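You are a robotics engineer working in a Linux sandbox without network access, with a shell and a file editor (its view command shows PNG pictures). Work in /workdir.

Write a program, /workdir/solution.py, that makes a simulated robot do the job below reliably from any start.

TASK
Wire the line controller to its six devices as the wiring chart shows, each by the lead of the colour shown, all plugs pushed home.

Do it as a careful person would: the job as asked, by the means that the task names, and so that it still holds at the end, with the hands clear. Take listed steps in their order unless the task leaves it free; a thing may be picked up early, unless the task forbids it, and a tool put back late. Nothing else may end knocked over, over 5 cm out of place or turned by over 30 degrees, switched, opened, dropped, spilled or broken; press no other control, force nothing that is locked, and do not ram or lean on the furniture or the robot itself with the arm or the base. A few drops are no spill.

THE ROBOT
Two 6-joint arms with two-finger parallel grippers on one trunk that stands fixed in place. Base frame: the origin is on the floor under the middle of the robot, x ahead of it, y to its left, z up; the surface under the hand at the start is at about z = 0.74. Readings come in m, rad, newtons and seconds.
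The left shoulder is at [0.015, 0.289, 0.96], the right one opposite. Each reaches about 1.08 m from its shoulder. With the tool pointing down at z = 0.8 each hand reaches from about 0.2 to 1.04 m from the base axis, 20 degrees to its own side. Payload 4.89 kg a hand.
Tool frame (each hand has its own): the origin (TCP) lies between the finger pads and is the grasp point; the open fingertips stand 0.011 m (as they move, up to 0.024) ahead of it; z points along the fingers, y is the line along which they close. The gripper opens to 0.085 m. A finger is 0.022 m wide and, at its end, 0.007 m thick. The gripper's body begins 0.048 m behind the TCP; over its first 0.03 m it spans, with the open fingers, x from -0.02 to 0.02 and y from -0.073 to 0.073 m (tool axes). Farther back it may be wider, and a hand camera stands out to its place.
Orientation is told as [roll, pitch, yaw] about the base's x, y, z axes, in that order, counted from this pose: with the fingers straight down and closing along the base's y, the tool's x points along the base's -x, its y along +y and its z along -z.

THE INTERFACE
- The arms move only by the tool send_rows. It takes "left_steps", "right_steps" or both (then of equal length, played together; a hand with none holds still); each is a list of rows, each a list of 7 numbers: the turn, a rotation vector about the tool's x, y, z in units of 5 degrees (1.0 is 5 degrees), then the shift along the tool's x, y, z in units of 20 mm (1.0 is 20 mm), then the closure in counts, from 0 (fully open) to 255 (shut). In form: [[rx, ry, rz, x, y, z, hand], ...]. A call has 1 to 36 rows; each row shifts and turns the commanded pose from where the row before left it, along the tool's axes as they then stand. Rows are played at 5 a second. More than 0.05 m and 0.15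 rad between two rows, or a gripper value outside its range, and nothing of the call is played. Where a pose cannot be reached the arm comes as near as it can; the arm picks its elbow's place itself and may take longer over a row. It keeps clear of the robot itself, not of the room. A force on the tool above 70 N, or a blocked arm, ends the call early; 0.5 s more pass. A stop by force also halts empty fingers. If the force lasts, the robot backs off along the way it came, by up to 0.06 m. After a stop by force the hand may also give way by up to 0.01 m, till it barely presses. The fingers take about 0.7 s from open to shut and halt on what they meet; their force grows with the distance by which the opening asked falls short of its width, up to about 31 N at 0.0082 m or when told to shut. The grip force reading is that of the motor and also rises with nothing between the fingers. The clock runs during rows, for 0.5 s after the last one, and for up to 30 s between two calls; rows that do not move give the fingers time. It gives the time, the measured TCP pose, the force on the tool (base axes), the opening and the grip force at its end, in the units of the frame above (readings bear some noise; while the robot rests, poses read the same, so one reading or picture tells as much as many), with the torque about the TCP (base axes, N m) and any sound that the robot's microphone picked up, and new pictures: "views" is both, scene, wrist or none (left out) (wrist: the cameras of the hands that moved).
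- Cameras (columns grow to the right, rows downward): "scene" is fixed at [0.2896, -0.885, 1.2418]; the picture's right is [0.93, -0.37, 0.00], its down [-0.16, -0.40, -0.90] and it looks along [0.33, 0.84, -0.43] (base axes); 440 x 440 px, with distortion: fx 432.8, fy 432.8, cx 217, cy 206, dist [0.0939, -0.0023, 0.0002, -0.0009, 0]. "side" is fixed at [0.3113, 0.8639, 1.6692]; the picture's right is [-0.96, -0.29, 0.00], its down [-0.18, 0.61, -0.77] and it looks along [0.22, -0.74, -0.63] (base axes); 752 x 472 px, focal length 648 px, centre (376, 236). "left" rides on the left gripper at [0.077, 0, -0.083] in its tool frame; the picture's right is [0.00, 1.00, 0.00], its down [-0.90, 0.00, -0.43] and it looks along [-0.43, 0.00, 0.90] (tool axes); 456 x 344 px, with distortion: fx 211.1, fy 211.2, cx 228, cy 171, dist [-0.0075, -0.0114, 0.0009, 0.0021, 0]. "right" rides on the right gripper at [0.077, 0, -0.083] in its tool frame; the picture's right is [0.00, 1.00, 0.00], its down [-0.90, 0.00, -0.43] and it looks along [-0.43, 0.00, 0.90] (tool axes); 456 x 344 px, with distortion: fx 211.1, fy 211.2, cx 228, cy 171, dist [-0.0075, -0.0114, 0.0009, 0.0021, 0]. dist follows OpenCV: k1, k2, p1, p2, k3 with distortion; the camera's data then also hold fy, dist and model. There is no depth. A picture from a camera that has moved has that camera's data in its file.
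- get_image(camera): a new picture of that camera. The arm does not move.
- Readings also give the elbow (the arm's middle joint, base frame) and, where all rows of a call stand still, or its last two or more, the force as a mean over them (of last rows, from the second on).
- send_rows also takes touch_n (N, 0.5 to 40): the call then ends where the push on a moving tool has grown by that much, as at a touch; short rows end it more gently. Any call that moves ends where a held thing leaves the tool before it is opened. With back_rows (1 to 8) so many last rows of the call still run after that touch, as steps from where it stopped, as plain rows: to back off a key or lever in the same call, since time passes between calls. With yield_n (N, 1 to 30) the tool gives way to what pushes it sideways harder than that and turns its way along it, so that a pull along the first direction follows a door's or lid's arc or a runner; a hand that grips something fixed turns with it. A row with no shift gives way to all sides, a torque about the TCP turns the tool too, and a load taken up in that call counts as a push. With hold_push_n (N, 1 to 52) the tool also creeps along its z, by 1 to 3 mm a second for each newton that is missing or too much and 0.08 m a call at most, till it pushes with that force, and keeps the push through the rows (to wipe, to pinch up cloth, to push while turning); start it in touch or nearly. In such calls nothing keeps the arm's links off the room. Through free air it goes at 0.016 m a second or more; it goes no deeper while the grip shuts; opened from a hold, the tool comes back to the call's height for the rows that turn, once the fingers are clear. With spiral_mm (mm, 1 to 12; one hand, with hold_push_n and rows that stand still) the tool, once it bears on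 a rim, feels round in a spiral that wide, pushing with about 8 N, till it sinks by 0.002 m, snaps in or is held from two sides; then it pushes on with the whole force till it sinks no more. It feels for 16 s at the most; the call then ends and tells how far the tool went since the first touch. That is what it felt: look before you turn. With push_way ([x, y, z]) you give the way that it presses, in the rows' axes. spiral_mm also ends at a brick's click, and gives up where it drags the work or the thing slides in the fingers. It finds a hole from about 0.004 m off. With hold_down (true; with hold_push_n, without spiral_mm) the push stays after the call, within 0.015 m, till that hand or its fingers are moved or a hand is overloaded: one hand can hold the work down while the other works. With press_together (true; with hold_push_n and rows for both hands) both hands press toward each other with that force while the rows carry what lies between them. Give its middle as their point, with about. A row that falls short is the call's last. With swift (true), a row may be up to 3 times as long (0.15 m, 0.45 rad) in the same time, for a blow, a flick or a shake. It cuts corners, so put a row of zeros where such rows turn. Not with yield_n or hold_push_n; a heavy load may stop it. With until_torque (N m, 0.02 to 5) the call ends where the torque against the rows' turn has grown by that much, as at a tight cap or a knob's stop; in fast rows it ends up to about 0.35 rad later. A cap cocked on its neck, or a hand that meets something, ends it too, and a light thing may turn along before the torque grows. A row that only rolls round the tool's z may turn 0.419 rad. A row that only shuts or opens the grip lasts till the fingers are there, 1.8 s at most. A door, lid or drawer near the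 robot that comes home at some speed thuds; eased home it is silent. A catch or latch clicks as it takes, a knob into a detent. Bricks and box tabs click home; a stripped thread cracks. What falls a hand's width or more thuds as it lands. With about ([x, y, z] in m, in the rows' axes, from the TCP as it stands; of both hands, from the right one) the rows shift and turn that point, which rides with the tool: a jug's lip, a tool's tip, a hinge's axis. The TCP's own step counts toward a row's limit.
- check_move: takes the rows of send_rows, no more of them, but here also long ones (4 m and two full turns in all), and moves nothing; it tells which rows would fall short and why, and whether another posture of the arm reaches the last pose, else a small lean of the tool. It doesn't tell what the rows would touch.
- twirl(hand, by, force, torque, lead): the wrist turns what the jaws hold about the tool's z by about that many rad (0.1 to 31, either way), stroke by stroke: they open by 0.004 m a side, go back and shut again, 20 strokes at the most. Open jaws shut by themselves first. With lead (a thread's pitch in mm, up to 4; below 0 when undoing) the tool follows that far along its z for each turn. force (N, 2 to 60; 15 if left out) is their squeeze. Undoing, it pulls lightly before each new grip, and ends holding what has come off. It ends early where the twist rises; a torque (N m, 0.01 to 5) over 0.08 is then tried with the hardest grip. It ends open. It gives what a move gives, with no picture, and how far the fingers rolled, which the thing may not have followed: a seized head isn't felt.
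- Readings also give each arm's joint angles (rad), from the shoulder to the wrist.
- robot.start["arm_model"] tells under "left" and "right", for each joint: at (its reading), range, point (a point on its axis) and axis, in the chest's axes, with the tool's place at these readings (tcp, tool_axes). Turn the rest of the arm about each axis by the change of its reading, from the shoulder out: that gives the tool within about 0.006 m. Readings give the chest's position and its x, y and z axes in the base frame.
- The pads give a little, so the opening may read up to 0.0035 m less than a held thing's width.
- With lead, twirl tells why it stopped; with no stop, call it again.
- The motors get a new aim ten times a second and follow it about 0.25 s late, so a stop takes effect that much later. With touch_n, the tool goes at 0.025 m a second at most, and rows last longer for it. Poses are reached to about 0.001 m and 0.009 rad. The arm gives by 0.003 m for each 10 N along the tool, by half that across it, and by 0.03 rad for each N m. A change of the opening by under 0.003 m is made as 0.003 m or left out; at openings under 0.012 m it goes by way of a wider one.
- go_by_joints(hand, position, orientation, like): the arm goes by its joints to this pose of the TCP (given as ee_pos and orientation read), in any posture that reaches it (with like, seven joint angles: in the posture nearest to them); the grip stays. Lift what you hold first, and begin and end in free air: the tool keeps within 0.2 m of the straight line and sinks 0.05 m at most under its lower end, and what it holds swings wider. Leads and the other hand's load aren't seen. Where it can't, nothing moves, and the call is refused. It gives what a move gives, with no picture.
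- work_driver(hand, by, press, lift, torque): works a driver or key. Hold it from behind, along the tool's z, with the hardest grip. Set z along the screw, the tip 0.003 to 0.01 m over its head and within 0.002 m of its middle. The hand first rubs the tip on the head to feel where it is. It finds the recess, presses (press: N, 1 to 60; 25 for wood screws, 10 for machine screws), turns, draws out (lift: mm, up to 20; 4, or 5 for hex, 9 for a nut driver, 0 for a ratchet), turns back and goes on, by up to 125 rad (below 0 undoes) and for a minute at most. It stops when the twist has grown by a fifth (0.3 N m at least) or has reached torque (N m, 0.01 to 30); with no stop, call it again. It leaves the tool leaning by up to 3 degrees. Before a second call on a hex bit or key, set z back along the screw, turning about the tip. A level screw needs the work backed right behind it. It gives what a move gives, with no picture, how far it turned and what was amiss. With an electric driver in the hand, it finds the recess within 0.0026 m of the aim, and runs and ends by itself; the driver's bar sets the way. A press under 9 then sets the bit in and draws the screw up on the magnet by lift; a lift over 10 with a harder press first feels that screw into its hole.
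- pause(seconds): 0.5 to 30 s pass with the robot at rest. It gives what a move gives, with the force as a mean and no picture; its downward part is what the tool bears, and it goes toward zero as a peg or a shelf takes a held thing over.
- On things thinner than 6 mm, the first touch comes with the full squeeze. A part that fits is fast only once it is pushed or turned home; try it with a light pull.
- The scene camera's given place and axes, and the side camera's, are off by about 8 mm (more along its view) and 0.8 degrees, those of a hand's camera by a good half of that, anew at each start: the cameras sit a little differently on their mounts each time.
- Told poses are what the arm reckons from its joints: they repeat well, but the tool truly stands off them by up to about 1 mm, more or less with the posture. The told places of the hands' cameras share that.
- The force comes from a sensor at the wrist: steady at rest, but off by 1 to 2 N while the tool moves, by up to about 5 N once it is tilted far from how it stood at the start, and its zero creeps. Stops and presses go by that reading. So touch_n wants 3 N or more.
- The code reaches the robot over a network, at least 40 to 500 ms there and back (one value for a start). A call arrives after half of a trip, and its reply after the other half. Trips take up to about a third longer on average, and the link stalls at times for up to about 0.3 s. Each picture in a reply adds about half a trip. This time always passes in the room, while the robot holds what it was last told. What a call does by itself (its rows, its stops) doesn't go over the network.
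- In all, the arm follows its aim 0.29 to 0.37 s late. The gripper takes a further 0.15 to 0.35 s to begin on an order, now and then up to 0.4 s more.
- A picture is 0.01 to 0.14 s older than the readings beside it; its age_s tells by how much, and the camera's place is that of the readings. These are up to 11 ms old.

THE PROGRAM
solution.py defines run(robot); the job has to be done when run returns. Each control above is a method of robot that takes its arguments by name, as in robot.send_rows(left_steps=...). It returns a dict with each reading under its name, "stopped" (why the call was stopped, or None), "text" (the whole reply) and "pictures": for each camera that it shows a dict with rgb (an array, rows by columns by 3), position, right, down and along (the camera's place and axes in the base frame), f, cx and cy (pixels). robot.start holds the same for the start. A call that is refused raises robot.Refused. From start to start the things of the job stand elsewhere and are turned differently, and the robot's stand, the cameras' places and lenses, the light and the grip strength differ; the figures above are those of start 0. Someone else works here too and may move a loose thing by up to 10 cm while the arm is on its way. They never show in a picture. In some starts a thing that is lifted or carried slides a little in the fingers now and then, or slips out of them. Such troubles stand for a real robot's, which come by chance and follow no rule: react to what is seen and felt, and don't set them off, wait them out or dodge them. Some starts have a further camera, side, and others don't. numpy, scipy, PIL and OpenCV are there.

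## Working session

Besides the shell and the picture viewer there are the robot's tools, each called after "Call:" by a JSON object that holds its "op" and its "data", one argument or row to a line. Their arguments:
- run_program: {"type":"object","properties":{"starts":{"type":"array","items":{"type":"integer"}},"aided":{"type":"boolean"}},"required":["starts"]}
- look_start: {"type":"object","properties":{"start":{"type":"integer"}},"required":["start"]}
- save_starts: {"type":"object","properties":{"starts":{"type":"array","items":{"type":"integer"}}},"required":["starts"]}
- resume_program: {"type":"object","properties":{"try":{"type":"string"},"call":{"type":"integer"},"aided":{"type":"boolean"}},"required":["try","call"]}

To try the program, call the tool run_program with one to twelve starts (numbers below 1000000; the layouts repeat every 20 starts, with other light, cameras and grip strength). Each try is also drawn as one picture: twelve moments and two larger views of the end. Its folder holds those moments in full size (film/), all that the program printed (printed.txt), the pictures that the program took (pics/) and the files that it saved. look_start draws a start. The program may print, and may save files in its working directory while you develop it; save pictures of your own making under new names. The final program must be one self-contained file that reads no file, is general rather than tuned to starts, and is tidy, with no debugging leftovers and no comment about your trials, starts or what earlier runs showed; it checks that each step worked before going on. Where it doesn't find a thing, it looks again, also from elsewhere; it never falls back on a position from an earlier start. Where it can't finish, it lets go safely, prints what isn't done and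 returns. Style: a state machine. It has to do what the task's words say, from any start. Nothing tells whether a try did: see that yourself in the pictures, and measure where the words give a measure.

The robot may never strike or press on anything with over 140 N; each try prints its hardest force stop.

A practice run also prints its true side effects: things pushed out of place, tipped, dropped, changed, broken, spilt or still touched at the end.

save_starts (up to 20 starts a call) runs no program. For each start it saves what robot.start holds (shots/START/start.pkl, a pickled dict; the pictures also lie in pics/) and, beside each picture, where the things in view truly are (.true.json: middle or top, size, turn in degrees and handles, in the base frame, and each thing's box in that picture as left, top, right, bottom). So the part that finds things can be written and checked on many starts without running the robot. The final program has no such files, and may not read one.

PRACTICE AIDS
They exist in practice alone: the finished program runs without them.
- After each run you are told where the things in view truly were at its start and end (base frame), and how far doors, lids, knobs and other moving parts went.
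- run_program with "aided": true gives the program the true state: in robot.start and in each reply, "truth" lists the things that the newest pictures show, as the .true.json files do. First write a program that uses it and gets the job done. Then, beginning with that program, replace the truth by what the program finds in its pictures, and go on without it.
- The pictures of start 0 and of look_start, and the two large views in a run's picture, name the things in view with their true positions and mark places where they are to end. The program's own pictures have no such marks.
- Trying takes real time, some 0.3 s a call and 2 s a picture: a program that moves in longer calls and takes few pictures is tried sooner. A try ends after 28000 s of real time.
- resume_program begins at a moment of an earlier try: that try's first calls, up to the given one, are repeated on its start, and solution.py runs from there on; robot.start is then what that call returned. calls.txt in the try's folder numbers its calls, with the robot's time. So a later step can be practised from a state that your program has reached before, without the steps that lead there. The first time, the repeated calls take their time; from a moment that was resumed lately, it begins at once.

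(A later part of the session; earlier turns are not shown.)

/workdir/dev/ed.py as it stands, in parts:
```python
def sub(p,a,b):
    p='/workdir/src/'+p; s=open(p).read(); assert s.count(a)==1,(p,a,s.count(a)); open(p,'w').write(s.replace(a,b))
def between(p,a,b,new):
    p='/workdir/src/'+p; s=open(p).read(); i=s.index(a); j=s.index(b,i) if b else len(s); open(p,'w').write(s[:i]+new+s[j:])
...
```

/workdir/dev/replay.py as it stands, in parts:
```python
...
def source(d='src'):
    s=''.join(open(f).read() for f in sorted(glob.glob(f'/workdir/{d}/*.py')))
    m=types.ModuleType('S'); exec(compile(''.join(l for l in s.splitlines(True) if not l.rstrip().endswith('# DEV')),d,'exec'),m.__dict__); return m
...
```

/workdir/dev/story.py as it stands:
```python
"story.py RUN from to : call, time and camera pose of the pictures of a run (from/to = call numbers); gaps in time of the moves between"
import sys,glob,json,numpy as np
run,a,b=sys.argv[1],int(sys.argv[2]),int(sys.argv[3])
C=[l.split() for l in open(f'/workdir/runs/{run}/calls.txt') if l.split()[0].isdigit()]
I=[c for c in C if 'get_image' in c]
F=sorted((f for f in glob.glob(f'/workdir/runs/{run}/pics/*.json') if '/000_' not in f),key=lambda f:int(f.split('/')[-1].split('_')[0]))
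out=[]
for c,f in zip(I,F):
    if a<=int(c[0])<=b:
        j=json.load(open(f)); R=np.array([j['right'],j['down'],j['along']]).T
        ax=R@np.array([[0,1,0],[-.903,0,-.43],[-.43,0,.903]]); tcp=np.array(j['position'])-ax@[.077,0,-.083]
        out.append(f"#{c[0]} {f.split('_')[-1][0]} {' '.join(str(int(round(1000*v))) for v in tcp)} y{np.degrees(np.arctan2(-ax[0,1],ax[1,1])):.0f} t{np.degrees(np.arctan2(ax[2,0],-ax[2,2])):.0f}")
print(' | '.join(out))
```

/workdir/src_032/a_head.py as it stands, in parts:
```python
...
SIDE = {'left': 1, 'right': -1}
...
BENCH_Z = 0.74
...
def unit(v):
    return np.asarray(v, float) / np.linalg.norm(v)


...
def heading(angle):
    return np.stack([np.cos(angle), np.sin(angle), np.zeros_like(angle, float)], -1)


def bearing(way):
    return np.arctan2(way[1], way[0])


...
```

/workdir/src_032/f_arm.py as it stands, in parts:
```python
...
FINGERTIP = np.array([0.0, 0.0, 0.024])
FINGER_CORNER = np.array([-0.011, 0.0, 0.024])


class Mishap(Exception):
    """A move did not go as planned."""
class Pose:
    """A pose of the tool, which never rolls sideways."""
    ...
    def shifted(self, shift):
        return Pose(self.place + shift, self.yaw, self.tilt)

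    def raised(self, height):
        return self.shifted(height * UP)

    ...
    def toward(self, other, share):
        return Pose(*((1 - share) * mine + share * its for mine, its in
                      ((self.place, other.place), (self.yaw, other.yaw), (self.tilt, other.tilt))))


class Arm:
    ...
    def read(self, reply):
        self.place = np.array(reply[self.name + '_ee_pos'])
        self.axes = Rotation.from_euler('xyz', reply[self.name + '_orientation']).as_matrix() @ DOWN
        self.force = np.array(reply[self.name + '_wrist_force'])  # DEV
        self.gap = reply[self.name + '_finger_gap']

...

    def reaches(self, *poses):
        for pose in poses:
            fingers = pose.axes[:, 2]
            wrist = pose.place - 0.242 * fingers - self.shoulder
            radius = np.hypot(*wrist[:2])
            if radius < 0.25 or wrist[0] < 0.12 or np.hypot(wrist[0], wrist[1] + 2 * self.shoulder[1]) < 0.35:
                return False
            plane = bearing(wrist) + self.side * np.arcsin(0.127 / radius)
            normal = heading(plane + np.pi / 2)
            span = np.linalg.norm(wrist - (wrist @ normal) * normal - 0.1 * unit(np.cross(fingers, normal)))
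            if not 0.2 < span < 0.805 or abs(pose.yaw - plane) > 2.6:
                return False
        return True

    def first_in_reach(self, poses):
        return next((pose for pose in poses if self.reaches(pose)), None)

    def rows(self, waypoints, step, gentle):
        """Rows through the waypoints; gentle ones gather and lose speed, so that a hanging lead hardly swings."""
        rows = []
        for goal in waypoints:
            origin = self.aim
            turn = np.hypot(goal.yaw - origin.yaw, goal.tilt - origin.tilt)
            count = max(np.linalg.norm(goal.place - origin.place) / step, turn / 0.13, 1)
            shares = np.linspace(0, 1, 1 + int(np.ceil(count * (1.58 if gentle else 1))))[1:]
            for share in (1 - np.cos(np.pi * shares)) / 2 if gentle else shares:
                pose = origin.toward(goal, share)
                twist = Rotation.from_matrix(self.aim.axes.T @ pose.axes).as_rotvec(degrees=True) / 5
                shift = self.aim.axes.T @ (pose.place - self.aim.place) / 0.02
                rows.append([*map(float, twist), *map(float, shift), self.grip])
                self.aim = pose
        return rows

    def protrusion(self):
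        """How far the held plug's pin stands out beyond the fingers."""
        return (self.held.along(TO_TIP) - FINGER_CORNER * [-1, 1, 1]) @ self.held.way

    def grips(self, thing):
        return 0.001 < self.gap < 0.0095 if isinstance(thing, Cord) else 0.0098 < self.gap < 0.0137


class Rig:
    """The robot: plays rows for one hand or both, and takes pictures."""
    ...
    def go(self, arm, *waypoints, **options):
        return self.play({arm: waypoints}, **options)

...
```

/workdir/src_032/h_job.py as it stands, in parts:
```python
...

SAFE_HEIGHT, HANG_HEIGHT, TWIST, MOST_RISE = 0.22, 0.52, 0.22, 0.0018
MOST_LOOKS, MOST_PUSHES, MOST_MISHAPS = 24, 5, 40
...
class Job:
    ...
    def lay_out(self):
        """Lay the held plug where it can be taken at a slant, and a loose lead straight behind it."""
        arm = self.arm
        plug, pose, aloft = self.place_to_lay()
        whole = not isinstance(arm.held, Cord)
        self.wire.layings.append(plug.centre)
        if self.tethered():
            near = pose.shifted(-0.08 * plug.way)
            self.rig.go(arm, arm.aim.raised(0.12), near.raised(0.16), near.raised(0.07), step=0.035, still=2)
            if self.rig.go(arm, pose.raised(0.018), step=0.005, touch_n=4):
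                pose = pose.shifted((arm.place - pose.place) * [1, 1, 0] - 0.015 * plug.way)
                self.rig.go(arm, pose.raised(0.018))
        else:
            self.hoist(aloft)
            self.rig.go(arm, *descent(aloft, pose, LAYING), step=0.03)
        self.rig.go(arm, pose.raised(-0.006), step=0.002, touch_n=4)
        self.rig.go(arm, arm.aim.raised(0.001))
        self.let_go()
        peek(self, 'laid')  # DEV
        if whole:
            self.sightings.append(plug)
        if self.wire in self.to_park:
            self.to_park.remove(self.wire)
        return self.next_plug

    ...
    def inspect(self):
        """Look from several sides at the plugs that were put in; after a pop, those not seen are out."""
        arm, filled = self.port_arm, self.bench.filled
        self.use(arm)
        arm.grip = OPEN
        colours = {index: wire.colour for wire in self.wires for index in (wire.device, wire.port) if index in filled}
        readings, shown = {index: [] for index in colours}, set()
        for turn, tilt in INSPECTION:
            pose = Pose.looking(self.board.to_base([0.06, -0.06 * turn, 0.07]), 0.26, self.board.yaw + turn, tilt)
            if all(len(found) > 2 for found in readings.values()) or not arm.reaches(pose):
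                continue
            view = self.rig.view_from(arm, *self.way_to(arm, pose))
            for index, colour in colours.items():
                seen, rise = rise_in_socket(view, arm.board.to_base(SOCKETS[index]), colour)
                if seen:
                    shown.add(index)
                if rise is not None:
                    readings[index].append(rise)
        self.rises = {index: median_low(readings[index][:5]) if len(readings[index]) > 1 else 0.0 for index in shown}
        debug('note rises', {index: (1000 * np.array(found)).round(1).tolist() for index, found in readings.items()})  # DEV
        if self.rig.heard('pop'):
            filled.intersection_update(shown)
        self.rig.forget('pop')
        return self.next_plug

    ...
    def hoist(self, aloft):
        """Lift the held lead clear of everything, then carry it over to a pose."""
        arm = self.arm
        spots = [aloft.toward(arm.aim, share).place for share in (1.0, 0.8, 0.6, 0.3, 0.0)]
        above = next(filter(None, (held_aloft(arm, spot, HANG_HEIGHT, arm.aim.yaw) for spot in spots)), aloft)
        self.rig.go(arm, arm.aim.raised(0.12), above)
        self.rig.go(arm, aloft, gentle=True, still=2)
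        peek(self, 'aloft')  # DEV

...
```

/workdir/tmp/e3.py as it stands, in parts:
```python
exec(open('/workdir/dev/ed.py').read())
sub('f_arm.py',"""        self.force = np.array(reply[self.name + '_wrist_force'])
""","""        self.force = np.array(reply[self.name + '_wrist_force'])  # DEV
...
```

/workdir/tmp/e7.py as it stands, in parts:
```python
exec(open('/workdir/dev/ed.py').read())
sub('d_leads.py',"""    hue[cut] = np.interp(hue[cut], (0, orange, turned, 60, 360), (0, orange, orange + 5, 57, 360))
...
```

```bash
cd /workdir; cat > tmp/e8.py <<'E'
exec(open('/workdir/dev/ed.py').read())
sub(H,"0.22, 0.52, 0.22, 0.0018","0.22, 0.52, 0.22, 0.002")
sub(H,"""        readings, shown = {index: [] for index in colours}, set()
""","""        readings, sightings = {index: [] for index in colours}, dict.fromkeys(colours, 0)
""")
sub(H,"""                if seen:
                    shown.add(index)
""","""                sightings[index] += seen
""")
sub(H,"""        self.rises = {index: median_low(""","""        shown = [index for index, count in sightings.items() if count > 1]
        self.rises = {index: median_low(""")
F='f_arm.py'
sub(F,"""FINGER_CORNER = np.array([-0.011, 0.0, 0.024])
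""","""FINGER_CORNER = np.array([-0.011, 0.0, 0.024])
# The arm: from the wrist to the TCP, the wrist's two offsets, and the most that the elbow may be stretched.
HAND_LENGTH, WRIST_ASIDE, WRIST_LINK, LONGEST_SPAN = 0.242, 0.127, 0.1, 0.81
""")
between(F,"    def reaches(self, *poses):","    def first_in_reach",'''    def posture(self, pose):
        """For a pose: the wrist's place from the shoulder, the bearing of the arm's plane, and the elbow's span."""
        fingers = pose.axes[:, 2]
        wrist = pose.place - HAND_LENGTH * fingers - self.shoulder
        plane = bearing(wrist) + self.side * np.arcsin(WRIST_ASIDE / max(np.hypot(*wrist[:2]), WRIST_ASIDE))
        normal = heading(plane + np.pi / 2)
        span = np.linalg.norm(wrist - (wrist @ normal) * normal - WRIST_LINK * unit(np.cross(fingers, normal)))
        return wrist, plane, span

    def reaches(self, *poses):
        for pose in poses:
            wrist, plane, span = self.posture(pose)
            from_other = np.hypot(wrist[0], wrist[1] + 2 * self.shoulder[1])
            if np.hypot(*wrist[:2]) < 0.25 or wrist[0] < 0.12 or from_other < 0.35:
                return False
            if not 0.2 < span < LONGEST_SPAN - 0.005 or abs(pose.yaw - plane) > 2.6:
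                return False
        return True

    def drawn_in(self, pose):
        """The pose itself, or if it lies too far out, one as high and as much nearer to the shoulder as it takes."""
        for _ in range(4):
            _, plane, span = self.posture(pose)
            if span > LONGEST_SPAN:
                pose = pose.shifted((LONGEST_SPAN - span) * heading(plane))
        return pose

''')
between(F,"            for share in (1 - np.cos(np.pi * shares))","    def protrusion",'''            for share in (1 - np.cos(np.pi * shares)) / 2 if gentle else shares:
                last, pose = self.aim, self.drawn_in(origin.toward(goal, share))
                parts = 1 + int(np.linalg.norm(pose.place - last.place) / 0.048)
                rows += [self.row_to(last.toward(pose, (k + 1) / parts)) for k in range(parts)]
        return rows

    def row_to(self, pose):
        twist = Rotation.from_matrix(self.aim.axes.T @ pose.axes).as_rotvec(degrees=True) / 5
        shift = self.aim.axes.T @ (pose.place - self.aim.place) / 0.02
        self.aim = pose
        return [*map(float, twist), *map(float, shift), self.grip]

    def lifted(self):
        """A pose that takes the hand off the bench or the board, and no higher if it is well above them."""
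        return self.aim.raised(np.clip(BENCH_Z + 0.25 - self.aim.place[2], 0.0, 0.12))

''')
sub(H,"self.rig.go(arm, arm.aim.raised(0.12), near.raised(0.16)","self.rig.go(arm, arm.lifted(), near.raised(0.16)")
sub(H,"self.rig.go(arm, arm.aim.raised(0.12), above)","self.rig.go(arm, arm.lifted(), above)")
E
python tmp/e8.py
cat > tmp/t4.py <<'E'
import sys,re; sys.path.insert(0,'/workdir/dev')
from replay import *
S=source()
class A(S.Arm):
    def __init__(s,n): s.side=S.SIDE[n]; s.shoulder=np.array([0.06,0.42*s.side,0.96])
arms={'l':A('left'),'r':A('right')}; out=[]
for f in glob.glob('/workdir/runs/0[23][70]_*/log.txt'):
    st=''
    for l in open(f):
        m=re.search(r'== (\w+)',l)
        if m: st=m[1]
        m=re.match(r'\s+#(\d+) \S+ ([lr]) \[(.*?)\] y(\S+) t(\S+)',l)
        if m: out.append((round(arms[m[2]].posture(S.Pose(list(map(float,m[3].split())),np.radians(float(m[4])),np.radians(float(m[5]))))[2],3),st,f.split('/')[-2][-3:]))
best={}
for s,st,r in out: best[st]=max(best.get(st,(0,)),(float(s),r))
print(best)
E
python tmp/t4.py; python dev/story.py 036_start552 60 480 | sed 's/ y-\?0 t9//g'; grep -v get_image runs/036_start552/calls.txt | awk '{d=$2-p; p=$2; printf "%s:%.1f ", $1, d}' > tmp/552.txt
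```

```text
{'find_board': (0.61, '323'), 'measure_board': (0.8, '312'), 'study_chart': (0.709, '214'), 'plan_work': (0.723, '214'), 'find_plug': (0.757, '336'), 'take_plug': (0.823, '214'), 'lay_out': (0.803, '309'), 'carry_to_device': (0.805, '201'), 'line_up': (0.773, '214'), 'sweep': (0.778, '214'), 'push_in': (0.778, '214'), 'press_home': (0.778, '214'), 'leave_plug': (0.777, '214'), 'carry_to_port': (0.79, '214'), 'take_cord': (0.471, '203'), 'inspect': (0.744, '336'), 'finish': (0.429, '336'), 'back_off': (0.723, '214'), '_inspect': (0.626, '102'), 'give_way': (0.746, '200'), 'recover': (0.271, '322')}
#68 l 653 58 853 y-34 t-45 | #85 r 483 -74 890 y30 t11 | #87 r 417 72 873 y26 t45 | #89 r 483 -62 824 y26 t45 | #97 r 799 83 869 y90 t-45 | #113 r 606 -276 891 y1 t11 | #115 r 597 -426 874 y-0 t45 | #117 r 598 -277 824 y-0 t45 | #127 r 652 129 855 y34 t-45 | #143 r 483 261 890 y-30 t11 | #145 r 449 160 874 y-27 t45 | #147 r 516 294 824 y-27 t45 | #172 r 610 13 926 y0 t-55 | #174 r 618 -42 925 y17 t-54 | #176 r 634 -94 926 y35 t-55 | #178 r 617 70 926 y-17 t-54 | #180 r 633 123 926 y-34 t-54 | #182 r 644 14 953 y-0 t-40 | #184 r 648 -31 954 y17 t-40 | #186 r 660 -75 954 y34 t-40 | #188 r 648 60 953 y-17 t-40 | #190 r 660 104 953 y-34 t-40 | #192 r 681 14 973 y0 t-26 | #194 r 685 -20 972 y17 t-26 | #196 r 692 -54 973 y34 t-26 | #198 r 684 49 973 y-17 t-26 | #200 r 692 82 972 y-34 t-26 | #207 l 716 284 985 | #208 r 718 -256 986 | #210 l 517 286 985 | #211 r 517 -256 986 | #214 l 424 43 889 y43 t11 | #216 l 324 151 873 y40 t45 | #218 l 420 36 823 y40 t45 | #228 l 653 164 855 y-34 t-45 | #245 r 505 0 890 y40 t12 | #247 r 429 103 885 y24 t0 | #249 r 491 -33 835 y24 t0 | #262 r 462 146 890 y-0 t12 | #264 r 491 279 874 y-15 t45 | #266 r 452 135 824 y-15 t45 | #274 r 798 42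 868 y90 t-45 | #290 l 717 286 986 y0 t8 | #291 r 717 -256 987 | #293 l 517 285 985 y0 t8 | #294 r 517 -257 986 | #297 l 453 319 889 y2 t11 | #299 l 439 468 873 y2 t45 | #301 l 443 318 823 y2 t45 | #311 l 652 -48 853 y-34 t-45 | #328 r 483 -180 890 y30 t11 | #330 r 548 -308 874 y17 t45 | #332 r 503 -163 824 y17 t45 | #340 r 798 2 870 y90 t-45 | #356 l 716 285 985 y0 t8 | #357 r 717 -255 987 | #359 l 517 286 986 y0 t8 | #360 r 518 -256 986 | #363 r 744 -303 890 y22 t12 | #365 r 684 -167 873 y21 t45 | #367 r 736 -308 824 y21 t45 | #377 r 649 84 855 y17 t-45 | #389 r 648 84 854 y17 t-45 | #401 r 648 85 851 y17 t-45 | #413 r 649 84 851 y17 t-45 | #425 r 648 85 851 y17 t-45 | #445 l 459 -38 889 y-90 t12 | #447 l 349 113 884 y47 t-0 | #449 l 458 10 834 y47 t0 | #465 r 405 41 891 y60 t11 | #467 r 530 -31 873 y61 t45 | #469 r 399 43 824 y61 t45
```

```bash
cd /workdir && ls src dev && wc -l src/*.py
```

```text
dev:
base.py
brief.py
build.py
cam.py
ed.py
exp_look.py
exp_push.py
exp_push2.py
exp_rake.py
fuzz.py
hooks.py
lib.py
light.py
measure_final.py
mont.py
pic.py
prep.py
replay.py
side_strip.py
story.py
t_board.py
t_cal.py
t_chart.py
t_chart0.py
t_col.py
t_geom.py
t_glare.py
t_home.py
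t_lay.py
t_miss.py
t_ortho.py
t_pitch.py
t_plug.py
t_push.py
t_reseat.py
t_rise.py
t_route.py
t_seat.py
t_stand.py
t_tilt.py
tri.py
x_536.py
x_drop.py
x_lift.py
x_push.py
zoom.py

src:
a_head.py
b_view.py
c_board.py
d_leads.py
e_chart.py
f_arm.py
g_plan.py
h_job.py
   66 src/a_head.py
  101 src/b_view.py
  133 src/c_board.py
  205 src/d_leads.py
   73 src/e_chart.py
  201 src/f_arm.py
   99 src/g_plan.py
  680 src/h_job.py
 1558 total
```

```bash
cd /workdir && python dev/build.py final && awk 'length>120' solution.py && sed -n 1,420p solution.py
```

```text
1519 lines
"""Wire the line controller to its six devices as the chart shows.

The hand cameras find the board, read the chart and find the leads. Every plug is taken off the bench
with the hand leaning 45 degrees over its cord, so that a quarter turn of the wrist stands it upright;
it is then pushed into its socket until it snaps. A plug that cannot be taken so is laid out anew first.
At the end the plugs are looked over, and one that is seen to stand high in its socket is pressed again.

The states are methods of Job. For each plug they run: next_plug, find_plug, take_plug, carry_to_device
or carry_to_port, line_up, sweep, push_in, press_home, leave_plug. The others deal with what goes amiss.
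"""
import contextlib
import copy
from statistics import median_low

import cv2
import numpy as np
from scipy.optimize import least_squares, linear_sum_assignment
from scipy.spatial.transform import Rotation

HANDS = ('left', 'right')
SIDE = {'left': 1, 'right': -1}
UP = np.array([0.0, 0.0, 1.0])
DOWN = np.diag([-1.0, 1.0, -1.0])
BENCH_Z = 0.74
CAMERA_AT = np.array([0.077, 0.0, -0.083])

# The board, in its own frame: origin on the bench under the middle of the device sockets, x toward
# the controller, y to the left. Sockets 0-5 are the devices' and 6-11 the ports 1-6, from the left.
DEVICE_TOP, PORT_TOP = 0.0343, 0.0483
SOCKETS = np.array([[0.0, 0.053 * (2.5 - i), DEVICE_TOP] for i in range(6)]
                   + [[0.120, 0.040 * (2.5 - i), PORT_TOP] for i in range(6)])
PLATE = (-0.084, 0.164, -0.162, 0.162)
CONTROLLER = (0.081, 0.154, -0.129, 0.129)
DEVICE_ROW = (-0.074, 0.016, -0.156, 0.156)


def unit(v):
    return np.asarray(v, float) / np.linalg.norm(v)


def turn_z(angle):
    return Rotation.from_euler('z', angle).as_matrix()


def heading(angle):
    return np.stack([np.cos(angle), np.sin(angle), np.zeros_like(angle, float)], -1)


def bearing(way):
    return np.arctan2(way[1], way[0])


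def tool_axes(yaw=0.0, tilt=0.0):
    """Tool frame turned by yaw; a positive tilt swings the fingers toward the camera's side."""
    return Rotation.from_euler('ZY', [yaw, tilt]).as_matrix() @ DOWN


def within(points, box, margin=0.0):
    x, y = points[..., 0], points[..., 1]
    return (x > box[0] - margin) & (x < box[1] + margin) & (y > box[2] - margin) & (y < box[3] + margin)


def distance_to_box(points, box, top):
    return np.linalg.norm(points - np.clip(points, [*box[::2], -1], [*box[1::2], top]), axis=1)


# ---------------------------------------------------------------- pictures

class Camera:
    """What is learnt about a hand camera: its error on the mount, its colour cast and its exposure."""

    def __init__(self):
        self.mount = np.zeros(6)
        self.balance = np.ones(3, np.float32)
        self.level = 130.0


class View:
    """One picture of a hand camera, with its geometry."""

    def __init__(self, picture, camera, gap):
        self.camera = camera
        self.raw = np.asarray(picture['rgb'], np.float32)
        self.told_place = np.array(picture['position'], float)
        u, _, vt = np.linalg.svd(np.array([picture['right'], picture['down'], picture['along']], float).T)
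        self.told_axes = u @ vt
        self.focal = np.array([picture['f'], picture.get('fy', picture['f'])], float)
        self.centre = np.array([picture['cx'], picture['cy']], float)
        self.dist = np.array(picture.get('dist', [0.0] * 5), float)
        green = self.rgb[..., 1][greenness(self.rgb) > 0.9]
        if len(green) > 8000:
            camera.level = float(np.percentile(green, 60))
        self.level = camera.level
        self.free = self.clear_of_hand(gap)
        self.cache = {}

    def clear_of_hand(self, gap):
        """Mask of the pixels that the hand's own fingers and body leave free."""
        dark = (cv2.blur(self.raw, (3, 3)).max(axis=2) < 0.45 * self.level).astype(np.uint8)
        dark[:len(dark) // 2] = 0
        _, labels = cv2.connectedComponents(cv2.morphologyEx(dark, cv2.MORPH_OPEN, np.ones((5, 5), np.uint8)))
        hand = np.isin(labels, np.setdiff1d(labels[-4], [0])).astype(np.uint8)
        tip = 0.024 - 0.013 * (gap / 0.085) ** 2
        for side in (-1, 1):
            box = np.array([[x, side * (gap / 2 + y), z] for x in (-0.012, 0.012) for y in (-0.001, 0.010)
                            for z in (tip + 0.001, tip - 0.05)]) - CAMERA_AT
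            local = box @ np.array([[0, 1, 0], [-0.903, 0, -0.43], [-0.43, 0, 0.903]]).T - self.camera.mount[:3]
            cv2.fillConvexPoly(hand, cv2.convexHull(self.to_pixels(local).astype(np.int32)), 1)
        free = 1 - cv2.dilate(hand, np.ones((9, 9), np.uint8))
        free[[0, -1]] = free[:, [0, -1]] = 0
        return free.astype(np.float32)

    @property
    def rgb(self):
        return np.minimum(self.raw * self.camera.balance, 255 * self.camera.balance.min())

    @property
    def hsv(self):
        """Hue, saturation and value; the value is in units of the bench's green, which evens out the exposure."""
        if 'hsv' not in self.cache:
            self.cache['hsv'] = undo_glare(self.rgb / self.level, 255 * self.camera.balance.min() / self.level)
        return self.cache['hsv']

    def layers(self, colour):
        """Two images in one: the likeness to a lead's colour, and to the black of a plug's sleeve."""
        if colour not in self.cache:
            self.cache[colour] = cv2.merge([likeness(*self.hsv, colour), ramp(self.hsv[2], 0.85, 0.45)])
        return self.cache[colour]

    def pose(self, mount=None):
        mount = self.camera.mount if mount is None else mount
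        return (self.told_place + self.told_axes @ mount[:3],
                self.told_axes @ Rotation.from_rotvec(mount[3:]).as_matrix())

    def to_pixels(self, local):
        depth = np.maximum(local[..., 2], 1e-3)
        x, y = np.clip(local[..., 0] / depth, -2, 2), np.clip(local[..., 1] / depth, -2, 2)
        k1, k2, p1, p2, k3 = self.dist
        r = x * x + y * y
        gain = 1 + r * (k1 + r * (k2 + r * k3))
        return np.stack([x * gain + 2 * p1 * x * y + p2 * (r + 2 * x * x),
                         y * gain + p1 * (r + 2 * y * y) + 2 * p2 * x * y], -1) * self.focal + self.centre

    def project(self, points, mount=None):
        place, axes = self.pose(mount)
        return self.to_pixels((np.asarray(points) - place) @ axes)

    def sample(self, points, image=None):
        """Values of the picture (or of an image like it) at a 2-D array of points, and where they are seen."""
        pixels = self.project(points).astype(np.float32)
        values = cv2.remap(self.rgb if image is None else image, pixels, None, cv2.INTER_LINEAR,
                           borderMode=cv2.BORDER_REPLICATE)
        return values, cv2.remap(self.free, pixels, None, cv2.INTER_NEAREST) > 0


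def grid(box, z, step):
    """Points of a level rectangle; rows run along x, columns along y."""
    x, y = np.meshgrid(np.arange(box[0], box[1], step), np.arange(box[2], box[3], step), indexing='ij')
    return np.stack([x, y, np.full_like(x, z)], -1)


def greenness(rgb):
    """About 1 on the green bench top, 0 on anything else."""
    r, g, b = np.moveaxis(rgb, -1, 0)
    return np.clip(np.minimum((g - r) / (g + 10) - 0.15, (g - b) / (g + 10) + 0.12) * 5, 0, 1)


# ---------------------------------------------------------------- the board

class Frame:
    """An upright frame that stands on the bench."""

    def __init__(self, x, y, z, yaw):
        self.origin, self.yaw = np.array([x, y, z]), yaw
        self.axes = turn_z(yaw)

    def to_base(self, points):
        return np.asarray(points) @ self.axes.T + self.origin

    def to_local(self, points):
        return (np.asarray(points) - self.origin) @ self.axes


def spot_board(views):
    """Rough pose of the board: a dark controller and a row of devices on a light plate."""
    step, reach = 0.004, 0.2
    area = (0.25, 1.15, -0.6, 0.6)
    layers = []
    for z, measure in ((0.0, 'green'), (DEVICE_TOP, 'green'), (0.005, 'light'), (PORT_TOP, 'slate')):
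        points = grid(area, BENCH_Z + z, step)
        total, count = np.zeros(points.shape[:2], np.float32), np.full(points.shape[:2], 1e-3, np.float32)
        for view in views:
            rgb, seen = view.sample(points)
            level = np.percentile(view.rgb[view.free > 0].min(axis=1), 97)
            green = greenness(rgb)
            value = {'green': green > 0.5,
                     'light': rgb.min(axis=2) > 0.55 * level,
                     'slate': (green < 0.5) & (rgb.max(axis=2) < 0.65 * level) & (rgb[..., 2] > 1.1 * rgb[..., 0])}
            total += (2.0 * value[measure] - 1) * seen
            count += seen
        layers.append(total / count)
    patch = grid((-reach, reach + step / 2, -reach, reach + step / 2), 0.0, step)
    best = (-1.0, None)
    for yaw in np.radians(np.arange(-30, 30.1, 1.5)):
        local = patch @ turn_z(yaw)
        trough = within(local, (0.035, 0.06, -0.15, 0.15))
        stencils = (1.0 * (within(local, PLATE, 0.025) & (local[..., 0] < 0.15)) - 2.0 * within(local, PLATE, 0.01)
                    + 1.0 * within(local, (-0.07, 0.17, -0.147, 0.147), 0.005),
                    -1.0 * within(local, DEVICE_ROW, -0.004),
                    1.0 * trough - 1.0 * within(local, CONTROLLER, -0.015),
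                    2.0 * within(local, CONTROLLER) - 1.0 * within(local, (0.095, 0.154, -0.129, 0.129), 0.012))
        score = sum(cv2.matchTemplate(layer, (stencil / np.abs(stencil).sum()).astype(np.float32), cv2.TM_CCORR)
                    for layer, stencil in zip(layers, stencils)) / len(layers)
        i, j = np.unravel_index(score.argmax(), score.shape)
        if score[i, j] > best[0]:
            best = (score[i, j], Frame(area[0] + reach + i * step, area[2] + reach + j * step, BENCH_Z, yaw))
    return best[1] if best[0] > 0.45 else None


def socket_response(view, board, index, reach):
    """How much each spot within reach of a socket's supposed place looks like a small disc on a plain top."""
    step, pad = 0.0005, 14
    half = int(round(reach / step)) + pad
    offsets = grid((-half * step, (half + 0.5) * step) * 2, 0.0, step)
    rgb, seen = view.sample(board.to_base(SOCKETS[index] + offsets))
    rgb = np.log(rgb + 25)
    radius = np.hypot(*np.mgrid[-pad:pad + 1, -pad:pad + 1]) * step

    def mean(image, inner, outer):
        kernel = np.clip((outer - radius) / step + 0.5, 0, 1) * np.clip((radius - inner) / step + 0.5, 0, 1)
        return cv2.filter2D(image, -1, (kernel / kernel.sum()).astype(np.float32))

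    around, square = mean(rgb, 0.0045, 0.0068), (rgb * rgb).sum(axis=2)
    rough = mean(square, 0.0045, 0.0068) - (around * around).sum(axis=2)
    differs = mean(square, -1, 0.0034) + ((around - 2 * mean(rgb, -1, 0.0034)) * around).sum(axis=2)
    response = np.sqrt(np.maximum(differs, 0)) - 1.3 * np.sqrt(np.maximum(rough, 0))
    response[mean(seen.astype(np.float32), -1, 0.0068) < 0.999] = 0
    return response[pad:-pad, pad:-pad], offsets[pad:-pad, pad:-pad]


def centre_of_socket(view, board, index, offset):
    """Refine a socket's place to the point about which its picture is symmetric; None where there is none."""
    rings = np.array([r * heading(a) for r in np.arange(0.001, 0.0051, 0.0005) for a in np.arange(12) * np.pi / 12])
    image = np.log(cv2.GaussianBlur(view.rgb, (0, 0), 0.6) + 25)
    for step in (0.0004, 0.0001):
        trials = offset + grid((-4 * step, 4.5 * step) * 2, 0.0, step).reshape(-1, 1, 3)
        one, _ = view.sample(board.to_base(SOCKETS[index] + trials + rings), image)
        other, _ = view.sample(board.to_base(SOCKETS[index] + trials - rings), image)
        both = np.concatenate([one, other], axis=1)
        skew = ((one - other) ** 2).mean(axis=(1, 2)) / (both.var(axis=1).mean(axis=1) + 1e-5)
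        offset = trials[skew.argmin(), 0]
    return board.to_base(SOCKETS[index] + offset) if skew.min() < 0.45 else None


def sight_sockets(view, board, reach):
    """Pixels of the sockets that a view shows, by index, when the board is known to within reach."""
    maps = [socket_response(view, board, index, reach + 0.003) for index in range(12)]
    offsets = maps[0][1]
    widened = [cv2.dilate(np.clip(response, 0, 0.15), np.ones((7, 7), np.uint8)) for response, _ in maps]
    best = (-1.0, None)
    for slant in np.linspace(-1, 1, 9) * reach * 4:
        shifts = slant * np.cross(UP, SOCKETS - SOCKETS.mean(axis=0))
        total = sum(np.roll(response, -np.round(shift[:2] / 0.0005).astype(int), (0, 1))
                    for response, shift in zip(widened, shifts))
        total = cv2.blur(total, (5, 5))
        if total.max() > best[0]:
            best = (total.max(), offsets[np.unravel_index(total.argmax(), total.shape)] + shifts)
    sightings = {}
    for index, ((response, _), expected) in enumerate(zip(maps, best[1])):
        response = response * (np.linalg.norm(offsets - expected, axis=2) < 0.004)
        if response.max() > 0.04:
            point = centre_of_socket(view, board, index, offsets[np.unravel_index(response.argmax(), response.shape)])
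            if point is not None:
                sightings[index] = view.project(point)
    return sightings


def calibrate(views, board):
    """Fit the board's pose and the camera's mount to the sockets in views from several sides."""
    camera = views[0].camera
    prior = np.array([0.004] * 3 + [0.008] * 3)
    for reach in (0.014, 0.003):
        sightings = [(view, sight_sockets(view, board, reach)) for view in views]
        sightings = [(view, list(found), np.array(list(found.values()))) for view, found in sightings if len(found) > 3]
        if len(sightings) < 3:
            return None

        def misses(x):
            sockets = Frame(*x[:4]).to_base(SOCKETS)
            return np.concatenate([view.project(sockets[indices], x[4:]) - pixels
                                   for view, indices, pixels in sightings])

        fit = least_squares(lambda x: np.r_[misses(x).ravel(), 0.4 * x[4:] / prior, 0.4 * (x[2] - BENCH_Z) / 0.0003],
                            np.r_[board.origin, board.yaw, camera.mount], loss='soft_l1', f_scale=0.4, x_scale=1e-3)
        board, camera.mount = Frame(*fit.x[:4]), fit.x[4:]
    errors = np.linalg.norm(misses(fit.x), axis=1)
    return board if (errors < 1.0).sum() >= 22 else None


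# ---------------------------------------------------------------- plugs and cords

# Lead colours: hue in degrees, its tolerance, and the colour in units of the bench's green.
COLOURS = {'red': (2, 12, (1.50, 0.50, 0.45)), 'orange': (25, 10, (1.75, 0.95, 0.42)),
           'yellow': (53, 13, (1.75, 1.52, 0.52)), 'blue': (217, 16, (0.42, 0.80, 1.55)),
           'purple': (273, 22, (1.02, 0.62, 1.40)), 'white': (None, None, (1.70, 1.68, 1.66))}
PLUG_RADIUS, CORD_RADIUS, HALF_BODY, TO_TIP = 0.006, 0.002, 0.014, 0.0235


def ramp(value, low, high):
    return np.clip((value - low) / (high - low), 0, 1)


def balance_colours(views, board):
    """Set the camera's white balance from the board's grey plate."""
    samples = []
    for view in views:
        rgb, seen = view.sample(board.to_base(grid((0.035, 0.06, -0.14, 0.14), 0.005, 0.002)), view.raw)
        samples.append(rgb[seen & (rgb.min(axis=2) > 100)])
    samples = np.concatenate(samples)
    samples = samples[samples.max(axis=1) <= max(250, np.percentile(samples.max(axis=1), 20))]
    grey = np.median(samples / samples.mean(axis=1, keepdims=True), axis=0)
    views[0].camera.balance = (1 / grey).astype(np.float32)


def to_hsv(rgb):
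    return cv2.split(cv2.cvtColor(np.float32(rgb), cv2.COLOR_RGB2HSV))


def undo_glare(shade, ceiling):
    """Hue, saturation and value of a picture that is cut off at a ceiling, which turns orange and blue greenward."""
    hue, saturation, value = to_hsv(shade)
    orange, _, own = COLOURS['orange']
    turned = np.clip(to_hsv(np.minimum(1.15 * np.array([[own]]), ceiling))[0].item(), orange + 5, 53)
    cut = value > 0.98 * ceiling
    hue[cut] = np.interp(hue[cut], (0, orange, turned, 60, 180, 200, 217, 360),
                         (0, orange, orange + 5, 57, 180, 212, 217, 360))
    value[cut] = np.maximum(value[cut], max(own))
    return hue, saturation, value


def likeness(hue, saturation, value, colour):
    """How well colours, with values in units of the bench's green, match a lead's own (0 to 1)."""
    own_hue, tolerance, own = COLOURS[colour]
    if own_hue is None:
        return ramp(saturation, 0.32, 0.18) * ramp(value, 0.95, 1.25)
    off = np.abs((hue - own_hue + 180) % 360 - 180) / tolerance
    return ramp(off, 1.4, 0.8) * ramp(saturation, 0.22, 0.36) * ramp(value / max(own), 0.48, 0.66)


class Plug:
    """A plug as seen: the middle of its body and the way its pin points."""

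    def __init__(self, colour, centre, way, score=0.0):
        self.colour, self.centre, self.way, self.score = colour, np.array(centre), unit(way), score

    def along(self, distance):
        return self.centre + distance * self.way

    def seen_from(self, pose):
        """The same plug in the frame of a tool that has closed on it."""
        centred = np.array([1, 0, 1])
        centre, way = (self.centre - pose.place) @ pose.axes, self.way @ pose.axes
        return type(self)(self.colour, centred * centre, centred * way)


class Cord(Plug):
    """A straight stretch of a cord, which points to its nearer plug."""


def stencil(alongs, acrosses):
    return np.array([(a, c) for a in alongs for c in acrosses]) * 0.001


def beside(centres, ways, spots):
    """Points at (along, across) offsets from level plugs; one row of points for each plug."""
    centres, ways = np.atleast_2d(centres)[:, None], np.atleast_2d(ways)[:, None]
    return centres + spots[:, :1] * ways + spots[:, 1:] * np.cross(UP, ways)


PLUG_PARTS = {'body': stencil((-12.5, -9, -4.5, 0, 4.5, 9, 12.5), (-4, 0, 4)),
              'flank': stencil((-11, -5.5, 0, 5.5, 11), (-8, 8)),
              'ends': stencil((-16.5, 16.5), (-4.5, 4.5)),
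              'sleeve': stencil((-17, -19, -21, -23), (-2, 2)),
              'pin': stencil((17, 19, 21), (-1, 1)),
              'cord': stencil((-28, -32), (-3, -1.5, 0, 1.5, 3))}


# Stages of a search for a plug's pose: the step in place, the turns and the pitches to try.
FROM_ABOVE = ((0.0025, np.arange(-180, 180, 10), 0), (0.001, np.arange(-9, 10, 3), 0), (0.0003, np.arange(-3, 4), 0))
FROM_TWO_SIDES = ((0.001, np.arange(-9, 10, 3), np.arange(-12, 25, 4)), (0.0004, np.arange(-3, 4), np.arange(-4, 5)))


def plug_scores(view, colour, centres, ways):
    """How well a plug at each of these poses matches the picture; 1 is a clean plug on a plain ground."""
    across = np.cross(ways, centres - view.pose()[0])
    across /= np.linalg.norm(across, axis=1, keepdims=True) + 1e-9
    spots = np.concatenate(list(PLUG_PARTS.values()))
    points = centres[:, None] + spots[:, :1] * ways[:, None] + spots[:, 1:] * across[:, None]
    values, seen = view.sample(points, view.layers(colour))
    values[~seen] = 0
    cuts = np.cumsum([len(part) for part in PLUG_PARTS.values()])[:-1]
    own, dark = (dict(zip(PLUG_PARTS, np.split(values[..., k], cuts, axis=1))) for k in (0, 1))
    shape = own['body'].mean(axis=1) - 0.5 * own['flank'].mean(axis=1) - 0.25 * own['ends'].mean(axis=1)
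    sleeve = dark['sleeve'].mean(axis=1) - 0.3 * dark['pin'].mean(axis=1)
    return 0.65 * shape + 0.25 * sleeve + 0.1 * own['cord'].max(axis=1)


def fit_lying_plug(views, colour, centre, stages, angle=0.0):
    """The best pose of a plug near a point, as it lies when pressed flat, and how far its cord tips it pin down."""
    pose = np.array([centre[0], centre[1], angle, 0.0])
    for step, turns, pitches in stages:
        shifts = step * np.arange(-3, 4)
        trials = pose + np.stack(np.meshgrid(shifts, shifts, np.radians(turns), np.radians(pitches)), -1).reshape(-1, 4)
        x, y, angle, pitch = trials.T
        centres = np.c_[x, y, centre[2] + PLUG_RADIUS * (np.cos(pitch) - 1) + HALF_BODY * np.abs(np.sin(pitch))]
        ways = np.c_[np.cos(angle) * np.cos(pitch), np.sin(angle) * np.cos(pitch), -np.sin(pitch)]
        each = np.array([plug_scores(view, colour, centres, ways) for view in views])
        scores = each.mean(axis=0)
        best = scores.argmax()
        pose = trials[(scores >= scores[best] - 0.004) & (np.abs(angle - angle[best]) < 0.2)].mean(axis=0)
```

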